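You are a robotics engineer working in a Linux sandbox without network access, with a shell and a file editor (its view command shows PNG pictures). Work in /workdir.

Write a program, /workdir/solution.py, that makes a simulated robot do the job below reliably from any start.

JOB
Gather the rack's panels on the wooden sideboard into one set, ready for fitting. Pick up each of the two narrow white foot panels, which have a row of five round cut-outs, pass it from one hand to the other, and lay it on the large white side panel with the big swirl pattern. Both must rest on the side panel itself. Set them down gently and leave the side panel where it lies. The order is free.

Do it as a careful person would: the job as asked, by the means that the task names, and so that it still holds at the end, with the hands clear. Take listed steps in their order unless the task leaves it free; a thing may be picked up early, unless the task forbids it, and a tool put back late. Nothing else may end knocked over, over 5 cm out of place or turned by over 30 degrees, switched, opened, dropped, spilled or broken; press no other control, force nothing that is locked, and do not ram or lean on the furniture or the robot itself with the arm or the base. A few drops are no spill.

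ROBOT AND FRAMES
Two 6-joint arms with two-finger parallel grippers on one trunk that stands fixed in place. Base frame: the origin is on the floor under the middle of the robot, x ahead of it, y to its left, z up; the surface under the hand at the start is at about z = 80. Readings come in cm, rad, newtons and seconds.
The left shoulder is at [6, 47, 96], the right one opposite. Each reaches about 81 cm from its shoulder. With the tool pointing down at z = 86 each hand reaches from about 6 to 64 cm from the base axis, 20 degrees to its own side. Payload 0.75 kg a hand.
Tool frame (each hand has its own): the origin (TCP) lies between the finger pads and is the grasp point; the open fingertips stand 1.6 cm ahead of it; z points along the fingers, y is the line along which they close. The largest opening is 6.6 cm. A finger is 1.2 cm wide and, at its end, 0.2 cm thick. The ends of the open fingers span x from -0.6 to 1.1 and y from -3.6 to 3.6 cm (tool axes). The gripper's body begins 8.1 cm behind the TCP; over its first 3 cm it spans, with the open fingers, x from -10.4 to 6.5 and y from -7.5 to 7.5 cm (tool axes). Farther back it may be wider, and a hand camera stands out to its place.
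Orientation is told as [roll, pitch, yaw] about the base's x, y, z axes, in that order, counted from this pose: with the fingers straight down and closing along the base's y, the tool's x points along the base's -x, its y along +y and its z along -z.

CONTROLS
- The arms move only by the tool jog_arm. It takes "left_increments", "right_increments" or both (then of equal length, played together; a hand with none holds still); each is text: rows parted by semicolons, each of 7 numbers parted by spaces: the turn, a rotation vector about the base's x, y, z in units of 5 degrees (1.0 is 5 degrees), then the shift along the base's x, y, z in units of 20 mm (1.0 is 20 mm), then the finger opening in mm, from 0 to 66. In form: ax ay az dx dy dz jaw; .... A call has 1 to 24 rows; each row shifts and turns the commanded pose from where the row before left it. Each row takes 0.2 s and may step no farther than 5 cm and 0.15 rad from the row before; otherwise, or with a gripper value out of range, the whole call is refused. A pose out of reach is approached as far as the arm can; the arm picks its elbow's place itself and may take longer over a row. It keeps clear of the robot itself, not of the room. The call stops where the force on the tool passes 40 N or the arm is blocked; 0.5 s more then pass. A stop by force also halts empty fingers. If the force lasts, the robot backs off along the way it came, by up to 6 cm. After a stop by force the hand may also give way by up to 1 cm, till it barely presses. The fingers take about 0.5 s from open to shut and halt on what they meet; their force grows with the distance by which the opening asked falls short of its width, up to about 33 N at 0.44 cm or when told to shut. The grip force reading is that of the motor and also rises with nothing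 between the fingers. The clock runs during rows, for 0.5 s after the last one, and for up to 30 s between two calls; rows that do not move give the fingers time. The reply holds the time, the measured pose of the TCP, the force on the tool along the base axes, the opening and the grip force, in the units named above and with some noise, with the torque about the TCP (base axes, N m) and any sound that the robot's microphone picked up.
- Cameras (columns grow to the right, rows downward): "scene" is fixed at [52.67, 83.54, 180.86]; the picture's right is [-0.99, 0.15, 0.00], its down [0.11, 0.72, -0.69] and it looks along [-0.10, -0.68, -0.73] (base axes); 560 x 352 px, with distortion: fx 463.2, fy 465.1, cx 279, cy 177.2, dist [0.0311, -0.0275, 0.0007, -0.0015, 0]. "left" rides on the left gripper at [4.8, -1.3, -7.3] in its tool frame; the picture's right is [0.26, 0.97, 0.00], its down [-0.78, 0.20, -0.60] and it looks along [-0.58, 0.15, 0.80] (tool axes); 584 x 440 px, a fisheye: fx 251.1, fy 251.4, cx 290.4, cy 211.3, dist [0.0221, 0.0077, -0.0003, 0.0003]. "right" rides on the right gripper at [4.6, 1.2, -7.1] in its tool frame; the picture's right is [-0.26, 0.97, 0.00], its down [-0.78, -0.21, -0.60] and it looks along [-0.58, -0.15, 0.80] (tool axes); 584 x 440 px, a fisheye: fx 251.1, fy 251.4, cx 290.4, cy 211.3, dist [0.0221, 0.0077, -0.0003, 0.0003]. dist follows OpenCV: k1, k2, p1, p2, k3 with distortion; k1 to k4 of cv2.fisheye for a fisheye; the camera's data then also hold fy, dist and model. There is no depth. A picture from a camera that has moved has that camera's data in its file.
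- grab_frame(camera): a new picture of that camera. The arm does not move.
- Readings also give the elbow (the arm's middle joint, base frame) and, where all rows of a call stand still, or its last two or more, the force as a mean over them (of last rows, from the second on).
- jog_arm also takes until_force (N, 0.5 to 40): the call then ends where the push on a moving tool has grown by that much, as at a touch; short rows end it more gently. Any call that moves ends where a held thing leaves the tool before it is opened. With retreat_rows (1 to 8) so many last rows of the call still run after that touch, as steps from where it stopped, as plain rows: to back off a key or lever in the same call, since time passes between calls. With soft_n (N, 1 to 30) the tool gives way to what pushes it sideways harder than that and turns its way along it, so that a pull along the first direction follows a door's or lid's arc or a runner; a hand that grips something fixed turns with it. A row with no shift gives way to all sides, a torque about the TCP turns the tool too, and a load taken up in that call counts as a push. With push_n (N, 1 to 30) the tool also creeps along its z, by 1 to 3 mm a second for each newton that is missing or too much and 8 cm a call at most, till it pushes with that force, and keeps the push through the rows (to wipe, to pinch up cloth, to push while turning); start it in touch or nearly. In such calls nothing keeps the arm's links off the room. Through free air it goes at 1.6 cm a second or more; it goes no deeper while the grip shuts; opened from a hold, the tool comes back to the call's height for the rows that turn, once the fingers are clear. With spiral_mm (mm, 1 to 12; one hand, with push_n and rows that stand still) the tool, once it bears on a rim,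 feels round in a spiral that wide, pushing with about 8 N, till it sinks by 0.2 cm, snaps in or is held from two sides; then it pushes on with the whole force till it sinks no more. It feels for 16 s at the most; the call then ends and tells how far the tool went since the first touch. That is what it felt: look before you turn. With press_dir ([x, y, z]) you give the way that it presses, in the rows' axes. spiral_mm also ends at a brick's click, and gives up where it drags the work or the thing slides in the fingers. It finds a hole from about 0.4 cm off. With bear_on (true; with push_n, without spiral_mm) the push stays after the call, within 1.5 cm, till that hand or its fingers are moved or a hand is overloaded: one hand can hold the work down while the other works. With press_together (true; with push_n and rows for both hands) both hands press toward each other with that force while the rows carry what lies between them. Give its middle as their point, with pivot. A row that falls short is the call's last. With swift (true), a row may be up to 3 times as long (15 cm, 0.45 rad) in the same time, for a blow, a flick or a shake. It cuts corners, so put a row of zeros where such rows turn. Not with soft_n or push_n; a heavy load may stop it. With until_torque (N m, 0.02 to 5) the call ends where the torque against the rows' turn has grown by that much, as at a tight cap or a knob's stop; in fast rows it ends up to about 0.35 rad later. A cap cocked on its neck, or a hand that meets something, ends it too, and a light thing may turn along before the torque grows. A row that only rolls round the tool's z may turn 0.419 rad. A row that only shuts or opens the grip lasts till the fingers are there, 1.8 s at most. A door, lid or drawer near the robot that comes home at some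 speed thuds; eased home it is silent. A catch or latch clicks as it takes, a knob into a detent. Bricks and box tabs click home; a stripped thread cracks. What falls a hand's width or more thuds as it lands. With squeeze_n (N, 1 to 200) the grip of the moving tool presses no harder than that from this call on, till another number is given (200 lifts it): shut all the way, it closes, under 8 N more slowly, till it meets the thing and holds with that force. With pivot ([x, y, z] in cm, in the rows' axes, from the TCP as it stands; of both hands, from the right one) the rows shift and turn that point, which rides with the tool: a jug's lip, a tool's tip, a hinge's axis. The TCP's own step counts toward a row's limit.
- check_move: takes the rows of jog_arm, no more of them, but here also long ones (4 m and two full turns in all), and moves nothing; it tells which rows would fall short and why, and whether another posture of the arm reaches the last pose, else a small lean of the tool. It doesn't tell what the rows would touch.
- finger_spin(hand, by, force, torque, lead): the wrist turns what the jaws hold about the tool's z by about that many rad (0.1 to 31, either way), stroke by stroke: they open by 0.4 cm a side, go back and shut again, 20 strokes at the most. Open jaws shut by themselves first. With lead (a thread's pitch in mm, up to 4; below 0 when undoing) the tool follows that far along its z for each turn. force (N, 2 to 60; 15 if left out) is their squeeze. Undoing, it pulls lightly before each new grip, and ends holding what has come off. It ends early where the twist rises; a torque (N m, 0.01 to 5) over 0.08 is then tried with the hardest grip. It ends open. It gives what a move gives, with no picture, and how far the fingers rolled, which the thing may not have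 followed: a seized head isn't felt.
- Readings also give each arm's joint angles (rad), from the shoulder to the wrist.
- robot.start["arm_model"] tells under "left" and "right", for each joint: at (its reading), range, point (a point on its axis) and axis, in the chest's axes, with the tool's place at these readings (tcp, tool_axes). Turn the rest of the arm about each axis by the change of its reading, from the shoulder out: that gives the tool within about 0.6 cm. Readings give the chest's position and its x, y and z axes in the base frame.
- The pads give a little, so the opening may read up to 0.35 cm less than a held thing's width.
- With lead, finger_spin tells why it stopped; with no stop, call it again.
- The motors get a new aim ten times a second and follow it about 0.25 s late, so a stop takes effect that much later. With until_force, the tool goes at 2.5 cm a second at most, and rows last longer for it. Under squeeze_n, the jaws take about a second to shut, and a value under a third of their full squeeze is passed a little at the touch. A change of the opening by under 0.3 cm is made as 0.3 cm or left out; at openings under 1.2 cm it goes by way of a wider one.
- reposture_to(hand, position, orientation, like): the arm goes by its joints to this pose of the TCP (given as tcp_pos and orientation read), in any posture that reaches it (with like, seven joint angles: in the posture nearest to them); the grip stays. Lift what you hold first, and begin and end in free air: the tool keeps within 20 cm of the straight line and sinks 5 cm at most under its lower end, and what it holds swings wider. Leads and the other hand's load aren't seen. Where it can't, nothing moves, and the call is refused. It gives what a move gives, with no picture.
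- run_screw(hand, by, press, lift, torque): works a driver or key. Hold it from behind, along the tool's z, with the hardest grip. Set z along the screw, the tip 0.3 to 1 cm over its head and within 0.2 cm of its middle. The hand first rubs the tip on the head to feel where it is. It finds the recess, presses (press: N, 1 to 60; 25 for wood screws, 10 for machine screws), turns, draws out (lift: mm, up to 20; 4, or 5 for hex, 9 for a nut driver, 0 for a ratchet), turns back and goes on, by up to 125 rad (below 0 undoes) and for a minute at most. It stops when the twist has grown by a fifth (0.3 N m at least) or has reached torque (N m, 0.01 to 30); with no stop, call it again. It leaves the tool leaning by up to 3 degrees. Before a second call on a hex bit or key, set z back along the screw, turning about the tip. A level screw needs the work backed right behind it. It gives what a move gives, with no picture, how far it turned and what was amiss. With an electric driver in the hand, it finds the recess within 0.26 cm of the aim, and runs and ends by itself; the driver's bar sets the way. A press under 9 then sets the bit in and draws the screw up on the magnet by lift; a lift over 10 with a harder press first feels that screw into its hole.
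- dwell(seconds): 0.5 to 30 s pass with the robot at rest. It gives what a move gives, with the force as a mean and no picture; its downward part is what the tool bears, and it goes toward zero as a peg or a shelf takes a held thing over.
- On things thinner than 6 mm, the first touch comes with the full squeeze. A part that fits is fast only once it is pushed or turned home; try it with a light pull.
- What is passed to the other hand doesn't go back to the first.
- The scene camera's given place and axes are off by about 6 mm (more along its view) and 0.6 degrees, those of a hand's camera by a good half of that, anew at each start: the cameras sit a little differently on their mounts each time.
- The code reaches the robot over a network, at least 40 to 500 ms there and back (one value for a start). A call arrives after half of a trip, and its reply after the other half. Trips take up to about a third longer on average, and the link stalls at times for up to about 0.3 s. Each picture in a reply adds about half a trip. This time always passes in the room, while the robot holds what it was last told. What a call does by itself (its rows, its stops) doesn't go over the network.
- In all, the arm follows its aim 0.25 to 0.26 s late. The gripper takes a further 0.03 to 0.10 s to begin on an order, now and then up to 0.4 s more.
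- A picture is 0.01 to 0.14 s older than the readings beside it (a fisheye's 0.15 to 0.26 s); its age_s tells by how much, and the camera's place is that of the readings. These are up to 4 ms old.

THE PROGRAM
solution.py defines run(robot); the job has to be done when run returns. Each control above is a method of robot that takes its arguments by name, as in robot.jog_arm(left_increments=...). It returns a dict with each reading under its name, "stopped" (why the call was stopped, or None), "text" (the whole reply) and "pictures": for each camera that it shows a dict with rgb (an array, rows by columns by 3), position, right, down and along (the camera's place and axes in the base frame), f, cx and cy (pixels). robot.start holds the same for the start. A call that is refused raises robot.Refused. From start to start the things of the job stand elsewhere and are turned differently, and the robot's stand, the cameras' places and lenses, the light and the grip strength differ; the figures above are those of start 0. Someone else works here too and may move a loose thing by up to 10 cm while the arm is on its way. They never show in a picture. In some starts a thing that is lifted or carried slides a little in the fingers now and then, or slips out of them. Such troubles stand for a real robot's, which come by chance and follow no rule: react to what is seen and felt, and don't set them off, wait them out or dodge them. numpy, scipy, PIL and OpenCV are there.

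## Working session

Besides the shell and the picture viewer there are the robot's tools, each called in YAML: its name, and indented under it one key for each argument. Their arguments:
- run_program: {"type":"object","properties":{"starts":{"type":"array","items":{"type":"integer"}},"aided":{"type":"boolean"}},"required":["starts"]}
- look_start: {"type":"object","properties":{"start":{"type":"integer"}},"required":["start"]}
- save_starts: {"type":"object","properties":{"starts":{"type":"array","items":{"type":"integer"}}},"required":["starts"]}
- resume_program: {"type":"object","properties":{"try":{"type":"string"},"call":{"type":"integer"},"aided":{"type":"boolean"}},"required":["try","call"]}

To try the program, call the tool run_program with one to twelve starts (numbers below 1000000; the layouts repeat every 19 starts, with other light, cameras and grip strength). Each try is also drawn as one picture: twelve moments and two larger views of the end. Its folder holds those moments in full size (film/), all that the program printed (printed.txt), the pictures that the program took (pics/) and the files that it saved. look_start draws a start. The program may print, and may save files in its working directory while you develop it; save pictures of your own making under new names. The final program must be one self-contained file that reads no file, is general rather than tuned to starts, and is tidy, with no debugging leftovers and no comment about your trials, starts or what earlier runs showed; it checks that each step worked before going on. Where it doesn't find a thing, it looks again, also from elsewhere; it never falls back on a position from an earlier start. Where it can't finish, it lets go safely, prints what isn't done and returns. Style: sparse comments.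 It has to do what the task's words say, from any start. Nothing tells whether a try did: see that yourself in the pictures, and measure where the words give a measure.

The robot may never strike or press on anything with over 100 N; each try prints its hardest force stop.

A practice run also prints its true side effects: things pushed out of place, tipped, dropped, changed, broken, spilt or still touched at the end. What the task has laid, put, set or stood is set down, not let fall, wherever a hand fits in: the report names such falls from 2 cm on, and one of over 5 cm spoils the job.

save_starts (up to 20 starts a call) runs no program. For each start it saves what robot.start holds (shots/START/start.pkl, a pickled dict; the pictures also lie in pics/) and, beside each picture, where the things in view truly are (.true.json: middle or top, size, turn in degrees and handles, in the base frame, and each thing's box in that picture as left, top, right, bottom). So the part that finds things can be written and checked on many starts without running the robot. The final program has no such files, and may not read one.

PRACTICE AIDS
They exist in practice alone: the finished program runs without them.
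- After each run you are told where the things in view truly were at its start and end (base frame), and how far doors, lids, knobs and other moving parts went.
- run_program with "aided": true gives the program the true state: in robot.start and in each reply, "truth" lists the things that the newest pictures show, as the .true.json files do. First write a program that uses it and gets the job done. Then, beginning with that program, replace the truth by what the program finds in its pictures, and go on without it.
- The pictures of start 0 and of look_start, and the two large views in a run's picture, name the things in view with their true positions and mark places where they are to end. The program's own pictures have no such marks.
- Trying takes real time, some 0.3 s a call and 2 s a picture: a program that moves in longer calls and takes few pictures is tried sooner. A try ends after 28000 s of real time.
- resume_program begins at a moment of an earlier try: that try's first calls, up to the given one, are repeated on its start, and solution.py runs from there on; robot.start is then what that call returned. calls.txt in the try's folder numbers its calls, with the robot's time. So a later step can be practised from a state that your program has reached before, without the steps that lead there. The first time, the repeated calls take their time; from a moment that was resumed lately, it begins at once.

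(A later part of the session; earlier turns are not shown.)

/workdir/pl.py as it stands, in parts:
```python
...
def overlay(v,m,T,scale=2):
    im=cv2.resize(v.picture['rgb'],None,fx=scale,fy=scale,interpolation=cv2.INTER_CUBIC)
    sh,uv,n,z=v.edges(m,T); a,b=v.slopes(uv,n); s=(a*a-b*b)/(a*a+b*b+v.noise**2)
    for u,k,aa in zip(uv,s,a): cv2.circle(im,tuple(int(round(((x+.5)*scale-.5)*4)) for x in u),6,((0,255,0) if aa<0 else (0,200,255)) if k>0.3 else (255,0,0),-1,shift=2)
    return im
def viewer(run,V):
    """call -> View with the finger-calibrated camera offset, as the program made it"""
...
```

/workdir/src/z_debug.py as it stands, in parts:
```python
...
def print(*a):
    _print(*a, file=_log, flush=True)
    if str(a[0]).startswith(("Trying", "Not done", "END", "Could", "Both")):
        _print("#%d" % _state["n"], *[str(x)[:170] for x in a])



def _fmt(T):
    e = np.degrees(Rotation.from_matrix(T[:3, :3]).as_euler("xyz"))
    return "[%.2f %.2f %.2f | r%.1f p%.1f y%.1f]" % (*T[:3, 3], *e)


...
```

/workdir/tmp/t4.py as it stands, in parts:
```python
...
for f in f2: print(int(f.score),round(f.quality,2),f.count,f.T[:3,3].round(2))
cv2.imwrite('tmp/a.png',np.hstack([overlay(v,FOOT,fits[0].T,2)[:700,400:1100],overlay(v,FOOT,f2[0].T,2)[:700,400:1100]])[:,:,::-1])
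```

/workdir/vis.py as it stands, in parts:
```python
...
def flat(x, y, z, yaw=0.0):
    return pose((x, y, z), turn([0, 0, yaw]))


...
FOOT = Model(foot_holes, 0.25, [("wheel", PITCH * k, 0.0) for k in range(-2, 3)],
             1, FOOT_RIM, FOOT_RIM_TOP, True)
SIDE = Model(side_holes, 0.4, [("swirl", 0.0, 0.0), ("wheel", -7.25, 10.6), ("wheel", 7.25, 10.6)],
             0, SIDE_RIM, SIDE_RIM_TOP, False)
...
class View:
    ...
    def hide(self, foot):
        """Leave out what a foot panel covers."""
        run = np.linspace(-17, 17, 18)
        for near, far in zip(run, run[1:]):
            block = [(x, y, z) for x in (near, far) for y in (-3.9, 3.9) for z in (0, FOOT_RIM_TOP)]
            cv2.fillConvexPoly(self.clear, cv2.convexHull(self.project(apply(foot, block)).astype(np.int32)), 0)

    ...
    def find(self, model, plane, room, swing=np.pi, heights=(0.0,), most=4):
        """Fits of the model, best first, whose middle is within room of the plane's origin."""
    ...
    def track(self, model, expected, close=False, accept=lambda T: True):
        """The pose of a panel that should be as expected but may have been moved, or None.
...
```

run_program:
  starts: [2,1,13,4]
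  aided: true

```text
start 2: the program ran to its end; ended at 205 s after 104 calls; force stops 0; side effects: none; picture: runs/009_start2/film.png
truly, at the start (base frame, cm): white foot panel middle [48.0, 25.5, 81.4], turned 90.0 degrees; white side panel middle [48.0, 0.0, 81.5], turned -180.0 degrees; white foot panel middle [52.0, -44.8, 81.5], turned -65.0 degrees; blue liner cloth middle [48.0, -33.9, 80.1], its own corners [[61.2, -58.7, 80.1], [60.8, -10.7, 80.1], [35.1, -9.7, 80.1], [35.5, -57.6, 80.1]], 100% lying open; top sideboard drawer middle [42.4, -20.0, 63.1], slid to 0.0 (shut 0.0, open 28.8)
truly, at the end (base frame, cm): white foot panel middle [48.8, -7.3, 83.7], turned -90.0 degrees; white side panel middle [48.1, 0.1, 81.5], turned -180.0 degrees; white foot panel middle [48.5, 8.1, 83.6], turned 90.0 degrees; blue liner cloth middle [48.0, -33.8, 80.1], its own corners [[61.1, -58.7, 80.1], [60.9, -10.7, 80.1], [35.1, -9.6, 80.1], [35.4, -57.5, 80.1]], 100% lying open; tape measure middle [60.0, 43.0, 83.3], turned 180.0 degrees; desk lamp plug middle [68.8, -59.0, 93.0], turned -90.0 degrees; top sideboard drawer middle [42.4, -20.0, 63.1], slid to 0.0 (shut 0.0, open 28.8); desk lamp cord middle [66.0, -68.7, 81.7]; desk lamp middle [49.0, -76.0, 102.8], turned -120.0 degrees
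truly, parts that move: top sideboard drawer slides from 0 (shut) to 288 (open) mm: 0 at the start, 0 to 0 on the way, 0 at the end; left sideboard door turns from 0 (shut) to 108 (open) degrees: 0 at the start, 0 to 0 on the way, 0 at the end; desk lamp switch slides from 0 (shut) to 2 (open) mm: -0 at the start, -0 to -0 on the way, -0 at the end; right sideboard door turns from 0 (shut) to 108 (open) degrees: 0 at the start, 0 to 0 on the way, 0 at the end
#104 Both foot panels lie on the side panel.
#104 END t 204.8 calls 104

start 1: the program ran to its end; ended at 278 s after 169 calls; force stops 0; side effects: none; picture: runs/009_start1/film.png
truly, at the start (base frame, cm): white foot panel middle [53.0, 30.5, 81.4], turned 90.0 degrees; white side panel middle [53.0, 5.0, 81.5], turned 180.0 degrees; white foot panel middle [51.7, -33.2, 81.6], turned -61.0 degrees; blue liner cloth middle [53.0, -28.9, 80.1], its own corners [[66.2, -53.7, 80.1], [65.9, -5.7, 80.1], [40.1, -4.6, 80.1], [40.4, -52.6, 80.1]], 100% lying open; top sideboard drawer middle [47.4, -15.0, 63.1], slid to 0.0 (shut 0.0, open 28.8)
truly, at the end (base frame, cm): white foot panel middle [53.1, -2.3, 83.6], turned -91.0 degrees; white side panel middle [53.0, 5.0, 81.5], turned -179.0 degrees; white foot panel middle [53.2, 13.2, 83.6], turned 90.0 degrees; blue liner cloth middle [53.0, -28.9, 80.1], its own corners [[66.2, -53.7, 80.1], [65.8, -5.7, 80.1], [40.1, -4.6, 80.1], [40.4, -52.6, 80.1]], 100% lying open; tape measure middle [65.0, 48.0, 83.3], turned 180.0 degrees; desk lamp plug middle [73.8, -54.0, 93.0], turned -90.0 degrees; top sideboard drawer middle [47.4, -15.0, 63.1], slid to 0.0 (shut 0.0, open 28.8); desk lamp cord middle [71.0, -63.7, 81.7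]; desk lamp middle [54.0, -71.0, 102.8], turned -120.0 degrees
truly, parts that move: top sideboard drawer slides from 0 (shut) to 288 (open) mm: 0 at the start, 0 to 0 on the way, 0 at the end; left sideboard door turns from 0 (shut) to 108 (open) degrees: 0 at the start, 0 to 0 on the way, 0 at the end
#106 Trying again: the foot panel does not rest well on the rims
#137 Trying again: the foot panel does not rest well on the rims
#169 Both foot panels lie on the side panel.
#169 END t 278.4 calls 169

start 13: the program ran to its end; ended at 251 s after 135 calls; force stops 0; side effects: none; picture: runs/009_start13/film.png
truly, at the start (base frame, cm): white foot panel middle [45.2, 33.7, 81.4], turned 82.0 degrees; white side panel middle [48.0, 5.0, 81.5], turned -180.0 degrees; white foot panel middle [37.9, -34.9, 81.5], turned 24.0 degrees; blue liner cloth middle [48.0, -28.8, 80.1], its own corners [[61.2, -53.7, 80.1], [60.8, -5.6, 80.1], [35.1, -4.7, 80.1], [35.5, -52.6, 80.1]], 100% lying open
truly, at the end (base frame, cm): white foot panel middle [48.5, -2.4, 83.7], turned -90.0 degrees; white side panel middle [48.3, 5.4, 81.5], turned -179.0 degrees; white foot panel middle [48.4, 12.4, 83.6], turned -91.0 degrees; blue liner cloth middle [48.0, -28.8, 80.1], its own corners [[61.2, -53.7, 80.1], [60.9, -5.6, 80.1], [35.1, -4.6, 80.1], [35.5, -52.6, 80.1]], 100% lying open; tape measure middle [60.0, 48.1, 83.3], turned -180.0 degrees; desk lamp plug middle [68.8, -54.0, 93.0], turned -90.0 degrees; top sideboard drawer middle [42.4, -15.0, 63.1], slid to 0.0 (shut 0.0, open 28.8); desk lamp cord middle [66.0, -63.6, 81.7]; desk lamp middle [49.0, -71.0, 102.8], turned -120.0 degrees
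truly, parts that move: top sideboard drawer slides from 0 (shut) to 288 (open) mm: 0 at the start, 0 to 0 on the way, 0 at the end; left sideboard door turns from 0 (shut) to 108 (open) degrees: 0 at the start, 0 to 0 on the way, 0 at the end
#100 Trying again: the foot panel does not rest well on the rims
#135 Both foot panels lie on the side panel.
#135 END t 250.5 calls 135

start 4: the program ran to its end; ended at 175 s after 102 calls; force stops 0; side effects: none; picture: runs/009_start4/film.png
truly, at the start (base frame, cm): white foot panel middle [54.2, 32.9, 81.4], turned 93.0 degrees; white side panel middle [53.0, 5.0, 81.5], turned 180.0 degrees; white foot panel middle [47.7, -34.8, 81.5], turned 27.0 degrees; blue liner cloth middle [53.0, -28.9, 80.1], its own corners [[66.2, -53.7, 80.1], [65.8, -5.7, 80.1], [40.1, -4.6, 80.1], [40.4, -52.6, 80.1]], 100% lying open
truly, at the end (base frame, cm): white foot panel middle [53.3, -2.3, 83.7], turned -92.0 degrees; white side panel middle [52.9, 5.0, 81.5], turned -180.0 degrees; white foot panel middle [53.3, 12.9, 83.6], turned -91.0 degrees; blue liner cloth middle [53.0, -28.9, 80.1], its own corners [[66.2, -53.7, 80.1], [65.8, -5.7, 80.1], [40.1, -4.6, 80.1], [40.4, -52.6, 80.1]], 100% lying open; tape measure middle [65.0, 48.0, 83.3], turned 180.0 degrees; desk lamp plug middle [73.8, -54.0, 93.0], turned -90.0 degrees; top sideboard drawer middle [47.4, -15.0, 63.1], slid to 0.0 (shut 0.0, open 28.8); desk lamp cord middle [71.0, -63.7, 81.7]
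truly, parts that move: top sideboard drawer slides from 0 (shut) to 288 (open) mm: 0 at the start, 0 to 0 on the way, 0 at the end; left sideboard door turns from 0 (shut) to 108 (open) degrees: 0 at the start, 0 to 0 on the way, 0 at the end
#102 Both foot panels lie on the side panel.
#102 END t 175.0 calls 102
```

```bash
cd /workdir && for s in 1 13; do echo "#### $s"; grep -n "== lay\|== inspect\|REL\|Trying\|TRUTH" runs/009_start$s/log.txt | sed -n '/lay left/,$p' | cut -c1-170 | head -24; done; grep -h nudge runs/009_start2/log.txt | cut -c1-220
```

```text
#### 1
249:== lay left right
253:      TRUTH [('foot', [53.6, -2.1, 83.7], -89.0, 0), ('side', [53.2, 5.2, 81.5], -179.0, 0), ('foot', [54.1, 12.0, 90.1], 87.0, 5)]
259:      TRUTH [('foot', [53.6, -2.1, 83.7], -89.0, 0), ('side', [53.2, 5.2, 81.5], -179.0, 0), ('foot', [54.0, 11.9, 90.0], 86.0, 3)]
265:      TRUTH [('foot', [53.6, -2.1, 83.7], -89.0, 0), ('side', [53.2, 5.2, 81.5], -179.0, 0), ('foot', [54.0, 11.9, 89.9], 86.0, 3)]
273:      REL [0.52 6.04 8.80 | r2.4 p0.3 y-3.7]
277:      TRUTH [('foot', [53.6, -2.1, 83.7], -89.0, 0), ('side', [53.2, 5.2, 81.5], -179.0, 0), ('foot', [53.3, 13.6, 87.7], 90.0, 0)]
285:      REL [-0.01 7.77 6.53 | r0.6 p-0.1 y-0.4]
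289:      TRUTH [('foot', [53.6, -2.1, 83.7], -89.0, 0), ('side', [53.2, 5.2, 81.5], -179.0, 0), ('foot', [53.3, 13.5, 85.3], 90.0, 1)]
297:      REL [-0.03 7.71 4.26 | r-0.2 p-0.4 y-0.1]
301:      TRUTH [('foot', [53.7, -2.1, 83.6], -89.0, 0), ('side', [53.2, 5.2, 81.5], -179.0, 0), ('foot', [53.5, 13.3, 83.6], 90.0, 0)]
309:      REL [0.10 7.57 2.37 | r-0.1 p-0.0 y0.1]
315:== inspect left
318:      TRUTH [('foot', [53.6, -2.1, 83.7], -89.0, 0), ('side', [53.2, 5.2, 81.5], -179.0, 0), ('foot', [53.4, 13.4, 83.6], 90.0, 0)]
326:      REL [0.26 7.96 2.22 | r-0.7 p1.4 y-0.2]
329:== inspect right
339:      REL [6.90 -2.43 2.44 | r0.5 p0.5 y69.5]
340:Trying again: the foot panel does not rest well on the rims
368:      TRUTH [('foot', [53.7, -2.0, 83.6], -89.0, 0), ('side', [53.2, 5.2, 81.5], -179.0, 0), ('foot', [53.4, 13.4, 83.6], 90.0, 0)]
375:      TRUTH [('foot', [53.7, -2.0, 83.6], -89.0, 0), ('side', [53.1, 5.2, 81.5], -179.0, 0), ('foot', [53.3, 13.3, 83.6], 90.0, 0)]
379:== lay right left
383:      TRUTH [('foot', [54.3, -3.4, 88.7], -91.0, 3), ('side', [53.1, 5.1, 81.5], -179.0, 0), ('foot', [53.3, 13.3, 83.6], 90.0, 0)]
389:      TRUTH [('foot', [54.3, -3.5, 88.7], -91.0, 3), ('side', [53.1, 5.1, 81.5], -179.0, 0), ('foot', [53.3, 13.3, 83.6], 90.0, 0)]
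397:      REL [1.10 -8.23 7.70 | r-2.9 p0.8 y-1.2]
401:      TRUTH [('foot', [53.0, -2.8, 86.9], -90.0, 2), ('side', [53.1, 5.1, 81.5], -179.0, 0), ('foot', [53.3, 13.3, 83.6], 90.0, 0)]
#### 13
245:== lay left right
249:      TRUTH [('foot', [48.4, -2.5, 83.7], -90.0, 0), ('side', [48.2, 5.4, 81.5], -179.0, 0), ('foot', [47.0, 10.9, 90.9], -94.0, 3)]
255:      TRUTH [('foot', [48.4, -2.5, 83.7], -90.0, 0), ('side', [48.2, 5.4, 81.5], -179.0, 0), ('foot', [46.9, 10.9, 90.8], -94.0, 3)]
263:      REL [-1.44 5.83 9.67 | r2.9 p-0.7 y-4.1]
267:      TRUTH [('foot', [48.4, -2.5, 83.7], -90.0, 0), ('side', [48.2, 5.4, 81.5], -179.0, 0), ('foot', [48.2, 12.6, 87.1], -90.0, 0)]
275:      REL [-0.17 7.45 6.03 | r0.2 p0.5 y0.2]
279:      TRUTH [('foot', [48.4, -2.5, 83.7], -90.0, 0), ('side', [48.2, 5.4, 81.5], -179.0, 0), ('foot', [48.2, 12.6, 84.6], -90.0, 0)]
287:      REL [-0.08 7.58 3.32 | r0.6 p-0.2 y-0.4]
291:      TRUTH [('foot', [48.5, -2.5, 83.6], -90.0, 0), ('side', [48.3, 5.4, 81.5], -179.0, 0), ('foot', [48.4, 12.3, 83.6], -90.0, 1)]
299:      REL [0.05 7.25 2.42 | r-0.0 p-0.1 y-0.2]
305:== inspect left
308:      TRUTH [('foot', [48.5, -2.5, 83.6], -90.0, 0), ('side', [48.3, 5.4, 81.5], -179.0, 0), ('foot', [48.4, 12.3, 83.6], -90.0, 0)]
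316:      REL [0.17 7.54 1.72 | r-1.7 p1.0 y0.2]
317:Trying again: the foot panel does not rest well on the rims
345:      TRUTH [('foot', [48.5, -2.5, 83.7], -90.0, 0), ('side', [48.3, 5.4, 81.5], -179.0, 0), ('foot', [48.8, 12.1, 83.6], -90.0, 0)]
352:      TRUTH [('foot', [48.5, -2.4, 83.7], -90.0, 0), ('side', [48.3, 5.4, 81.5], -179.0, 0), ('foot', [48.9, 11.9, 83.7], -90.0, 2)]
356:== lay left right
360:      TRUTH [('foot', [48.5, -2.4, 83.7], -90.0, 0), ('side', [48.3, 5.4, 81.5], -179.0, 0), ('foot', [47.2, 10.2, 90.3], -94.0, 4)]
366:      TRUTH [('foot', [48.5, -2.4, 83.7], -90.0, 0), ('side', [48.3, 5.4, 81.5], -179.0, 0), ('foot', [47.1, 10.3, 90.2], -94.0, 4)]
374:      REL [-1.26 5.23 9.11 | r2.7 p-3.0 y-4.4]
378:      TRUTH [('foot', [48.5, -2.4, 83.7], -90.0, 0), ('side', [48.3, 5.4, 81.5], -179.0, 0), ('foot', [48.4, 12.7, 87.9], -90.0, 1)]
386:      REL [-0.01 7.66 6.79 | r0.1 p-0.1 y0.1]
390:      TRUTH [('foot', [48.5, -2.4, 83.7], -90.0, 0), ('side', [48.3, 5.4, 81.5], -179.0, 0), ('foot', [48.1, 12.3, 84.8], -90.0, 1)]
398:      REL [-0.29 7.24 3.60 | r0.1 p0.1 y-0.1]
      nudge [ 1.06 -1.24 -3.78] err [0.05 0.02 0.6 ] [-0.5 -1.   0.5] dq [  1 135 -14 -34 -99  37] got [  5 118 -20 -56 -92  66] way [ 1.  1.  1. -1. -1.  1.] sag [ 0.44 -0.25 -0.23]
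      nudge [ 0.67 -0.24 -2.9 ] err [0.03 0.03 0.04] [-0.1 -0.1 -0.1] dq [-15  94  -7 -27 -71  15] got [-14  95 -10 -33 -70  18] way [ 1.  1. -1. -1. -1.  1.] sag [ 0.44 -0.3  -0.24]
      nudge [ 0.4  -0.18 -1.58] err [ 0.09 -0.05  0.17] [-0.1 -0.2  0. ] dq [ -7  53  -7 -26 -41  24] got [ -5  50 -12 -28 -35  29] way [-1.  1. -1. -1. -1.  1.] sag [ 0.44 -0.3  -0.24]
      nudge [-0.    2.98 -3.59] err [ 0.23  0.14 -0.03] [ 0.1 -0.5  0.1] dq [ 56 109 -73 -30  -9  64] got [  56  128 -112  -31    3   65] way [ 1.  1. -1.  1.  1. -1.] sag [0.22 0.05 0.73]
      nudge [-0.23  0.3  -1.9 ] err [-0.06  0.    0.14] [-0.  -0.1 -0.1] dq [  5  41 -13   4  13   9] got [  7  38 -12   0  14  14] way [ 1.  1. -1. -1.  1.  1.] sag [0.3  0.06 0.59]
      nudge [ 0.06  0.36 -1.76] err [-0.03 -0.07 -0.13] [ 0.1  0.2 -0. ] dq [  2  30   4   9 -20  -5] got [  2  33   3  15 -21  -7] way [ 1.  1. -1.  1.  1.  1.] sag [0.3  0.06 0.59]
      nudge [ 1.33  0.02 -3.13] err [0.06 0.07 0.11] [ 0.2  0.3 -0.1] dq [-36  75 -17  31 -45 -37] got [-39  81 -31  38 -35 -43] way [ 1.  1.  1. -1. -1.  1.] sag [0.34 0.24 0.41]
      nudge [-0.17 -0.16 -2.81] err [-0.02  0.04 -0.07] [-0.2  0.   0.2] dq [  6  32  52 -35 -80  42] got [  9  38  47 -40 -78  43] way [-1.  1. -1.  1. -1. -1.] sag [0.4  0.24 0.48]
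      nudge [ 0.03 -0.04 -1.78] err [0.06 0.11 0.55] [ 0.5 -0.9  0.1] dq [ -1  27  23 -15 -51  26] got [  2  14  24 -26 -54  33] way [ 1.  1.  1. -1. -1.  1.] sag [0.4  0.24 0.48]
      nudge [ 0.48 -0.36 -1.42] err [0.05 0.52 1.28] [ 1.2 -1.2  0.2] dq [-20  18  22   5 -58 -26] got [-12  -4  20  -2 -58 -15] way [ 0.  1.  1. -1. -1.  1.] sag [0.4  0.24 0.48]
      nudge [ 0.99  0.49 -3.95] err [-0.28 -0.07 -0.45] [0.  0.8 0.4] dq [  27  113    9   22 -102  -18] got [ 22 129   1  21 -95 -28] way [-1.  1.  1.  1. -1. -1.] sag [ 0.35 -0.01  0.05]
      nudge [ 1.05  0.43 -1.82] err [-0.03  0.04  0.11] [0.3 0.2 0.2] dq [ 18  62  -7  38 -69 -22] got [ 18  61 -14  45 -57 -28] way [ 1.   1.  -0.7  1.  -1.  -1. ] sag [ 0.41 -0.06 -0.04]
      nudge [ 0.5   0.17 -1.58] err [ 0.09 -0.06  0.2 ] [-0.4 -0.5 -0. ] dq [ 10  48  -2  24 -51 -20] got [ 12  44  -1  20 -56 -18] way [ 1.  1. -1.  1. -1. -1.] sag [ 0.41 -0.06 -0.04]
      nudge [-0.29 -2.62 -3.56] err [ 0.06  0.11 -0.1 ] [-0.  -0.2 -0.1] dq [  71   46   29  -73 -109   49] got [  70   53   21  -78 -108   52] way [ 1.  1. -1.  1.  1. -1.] sag [ 0.09 -0.12  0.22]
      nudge [-0.22 -1.09 -1.85] err [-0.13  0.08 -0.14] [0.4 0.3 0.3] dq [ 21  22  24  -4 -60   1] got [ 24  26  23 -11 -56  12] way [ 1.   1.   0.2 -1.  -1.   1. ] sag [ 0.26 -0.23  0.37]
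      nudge [ 0.07 -0.61 -1.25] err [-0.   -0.02  0.02] [-0.2 -0.2 -0.2] dq [  8  18  12   4 -42  -9] got [  7  17  16   5 -53 -15] way [ 1.  1.  1. -1. -1.  1.] sag [ 0.26 -0.23  0.37]
      nudge [ 1.15 -1.17 -2.89] err [0.11 0.01 0.01] [-0.2  0.  -0.1] dq [ -5  94 -45 -11 -35  10] got [ -9  96 -52  -5 -33   2] way [ 1.  1.  1. -1. -1.  1.] sag [ 0.24 -0.31  0.14]
      nudge [-0.13  0.13 -2.67] err [-0.18  0.07 -0.06] [0.2 0.  0.1] dq [  5  32  48 -40 -77  39] got [ 11  35  49 -49 -72  52] way [-1.  1. -1. -1. -1.  1.] sag [ 0.46 -0.42  0.18]
      nudge [ 0.11 -0.09 -1.88] err [ 0.08 -0.15  0.53] [-0.3 -0.7 -0.2] dq [  0  34  15 -24 -48  18] got [  2  26  14 -35 -47  25] way [ 1.  1.  1. -1. -1.  1.] sag [ 0.46 -0.42  0.18]
```

```bash
cd /workdir && sed -n 315,340p runs/009_start1/log.txt | cut -c1-190; sed -n 305,317p runs/009_start13/log.txt | cut -c1-190; cat > tmp/t7.py <<'EOF'
import sys,pickle,time; sys.path.insert(0,'/workdir')
import vis; from vis import *
from pl import viewer,overlay
np.set_printoptions(suppress=True,precision=2,linewidth=200)
def fmt(T):
    e=np.degrees(Rotation.from_matrix(T[:3,:3]).as_euler("xyz")); return "[%.2f %.2f %.2f | r%.1f p%.1f y%.1f]"%(*T[:3,3],*e)
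ims=[]
for run,c,h,sx in (('009_start1',106,'right',53),('009_start13',100,'left',48)):
    v=viewer(run,vis)(c,h); side=flat(sx,5,80.25)
    F=[v.track(FOOT,side@flat(0,y,2.2)) for y in (-7.6,7.6)]
    for f in F: v.hide(f)
    fits=v.find(SIDE,side,(2.9,2.9),0.15,(-2,0,2))
    for f in fits[:3]: print(int(f.score),'%.2f'%f.quality,fmt(f.T),fmt(inv(f.T)@F[0]),fmt(inv(f.T)@F[1]))
    ims.append(overlay(v,SIDE,fits[0].T)[:560,100:1060])
cv2.imwrite('tmp/a.png',np.hstack(ims)[:,:,::-1])
EOF
python3 tmp/t7.py
```

```text
== inspect left
  #102 t160.9 l rows7 -> [49.49, 17.68, 103.8] F[-18.4, 12.1, -9.2] w6.59 g0 
== watch left [54.81 4.69 80.25 | r0.0 p0.0 y-0.5] [54.98 12.26 82.62 | r-0.1 p-0.0 y-0.5]
      TRUTH [('foot', [53.6, -2.1, 83.7], -89.0, 0), ('side', [53.2, 5.2, 81.5], -179.0, 0), ('foot', [53.4, 13.4, 83.6], 90.0, 0)]
  #103 pic left
      find FOOT 0.3s 545/0.84/0 [53.08 12.70 81.96 | r-0.8 p2.2 y2.5] [541, 522, -49, -149, -191, -221]
      find FOOT 0.7s 545/0.84/0 [53.08 12.70 81.96 | r-0.8 p2.1 y2.5] [543, 532, 456, 376, 319, -32, -194]
      find FOOT 0.3s 459/0.69/0 [53.88 -2.01 82.26 | r-0.5 p1.6 y4.2] [453, 305, -69, -95, -95, -118, -166]
      find FOOT 0.5s 466/0.70/0 [53.94 -2.25 81.96 | r-0.8 p1.2 y4.7] [458, 384, -27, -43, -47, -68, -166]
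      find SIDE 0.3s 222/0.72/0 [53.17 4.72 79.77 | r-0.2 p0.8 y2.7] [218, 78, -87, -91, -106]
      find SIDE 0.4s 228/0.74/0 [53.29 4.39 79.13 | r-0.3 p0.1 y3.6] [224, 186, 134, 16, -34, -50, -87]
      REL [0.26 7.96 2.22 | r-0.7 p1.4 y-0.2]
== park left
  #104 t165.7 l rows8 -> [49.46, 39.91, 98.11] F[19.2, -4.0, 2.3] w6.59 g0 
== inspect right
  #105 t167.9 r rows8 -> [49.08, -9.93, 103.24] F[-15.3, -13.4, -6.9] w6.59 g0 
== watch right [54.81 4.69 80.25 | r0.0 p0.0 y-0.5] [55.07 -2.59 82.75 | r-0.1 p0.2 y1.1]
  #106 pic right
      find FOOT 0.3s 588/0.87/0 [53.89 -0.49 82.86 | r0.7 p0.0 y1.7] [586, 579, -103, -149, -192, -195, -225]
      find FOOT 0.6s 590/0.87/0 [53.90 -0.47 82.82 | r1.1 p-0.1 y1.6] [588, 583, -73, -132, -141, -151, -205]
      find FOOT 0.3s 432/0.72/0 [53.59 14.23 83.08 | r-0.2 p0.3 y1.0] [402, -93, -122, -130, -181, -196, -200]
      find FOOT 0.6s 433/0.72/0 [53.59 14.23 83.08 | r-0.2 p0.2 y0.9] [431, 415, 308, 16, -45, -166, -200]
      find SIDE 0.3s 45/0.30/0 [52.44 5.22 82.26 | r0.0 p-0.1 y-8.1] [30, -71, -92, -94, -103, -111]
      find SIDE 0.4s 185/0.57/0 [53.56 6.82 80.44 | r-0.5 p0.0 y112.2] [178, 160, 144, 66, 40, -71, -111]
      REL [6.90 -2.43 2.44 | r0.5 p0.5 y69.5]
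Trying again: the foot panel does not rest well on the rims
== inspect left
  #99 t178.4 l rows8 -> [42.75, 17.31, 103.82] F[-11.7, 7.6, -4.9] w6.59 g0 
== watch left [47.33 4.45 80.25 | r0.0 p0.0 y-0.9] [47.49 11.70 82.67 | r-0.0 p-0.1 y-1.1]
      TRUTH [('foot', [48.5, -2.5, 83.6], -90.0, 0), ('side', [48.3, 5.4, 81.5], -179.0, 0), ('foot', [48.4, 12.3, 83.6], -90.0, 0)]
  #100 pic left
      find FOOT 0.3s 601/0.89/0 [47.79 11.67 82.19 | r-2.0 p2.5 y2.2] [601, 599, 585, -149, -214, -243]
      find FOOT 0.8s 603/0.89/0 [47.78 11.68 82.22 | r-1.9 p2.5 y2.1] [601, 599, 592, 473, 334, 12, -220]
      find FOOT 0.3s 472/0.74/0 [48.40 -3.36 82.87 | r-0.8 p1.2 y3.6] [311, 240, -77, -78, -83, -127]
      find FOOT 0.6s 470/0.73/0 [48.40 -3.37 82.86 | r-0.8 p1.2 y3.7] [409, 388, 87, -77, -81, -97, -122]
      find SIDE 0.3s 250/0.74/0 [47.85 4.12 80.51 | r-0.3 p1.4 y2.0] [189, 174, 140, 16, -86, -137]
      find SIDE 0.4s 250/0.74/0 [47.85 4.12 80.50 | r-0.3 p1.5 y2.0] [233, 216, 205, 193, 192, 186, 140]
      REL [0.17 7.54 1.72 | r-1.7 p1.0 y0.2]
Trying again: the foot panel does not rest well on the rims
-5 0.19 [53.80 7.46 80.09 | r-0.1 p-0.1 y-7.4] [1.12 -7.87 2.73 | r0.9 p-0.0 y9.0] [1.15 -7.81 2.63 | r1.2 p-0.1 y8.9]
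-29 0.16 [51.97 5.01 82.90 | r0.6 p-0.1 y10.9] [0.86 -5.76 -0.01 | r0.2 p0.0 y-9.3] [0.90 -5.72 -0.11 | r0.5 p-0.1 y-9.4]
-45 0.14 [53.17 5.21 81.78 | r-0.5 p0.1 y-9.5] [1.66 -5.50 1.01 | r1.2 p-0.2 y11.2] [1.68 -5.44 0.91 | r1.5 p-0.4 y11.1]
185 0.44 [47.86 4.11 80.48 | r-0.4 p1.7 y2.0] [0.15 7.55 1.78 | r-1.6 p0.9 y0.1] [0.12 7.59 1.89 | r-1.3 p1.1 y-0.0]
147 0.39 [48.13 3.15 78.93 | r-0.3 p-0.4 y6.6] [0.66 8.50 3.32 | r-1.7 p2.9 y-4.5] [0.63 8.54 3.44 | r-1.5 p3.2 y-4.6]
122 0.35 [47.76 4.34 80.97 | r-0.1 p0.9 y2.2] [0.30 7.32 1.25 | r-1.9 p1.7 y-0.1] [0.27 7.36 1.36 | r-1.6 p1.9 y-0.2]
```

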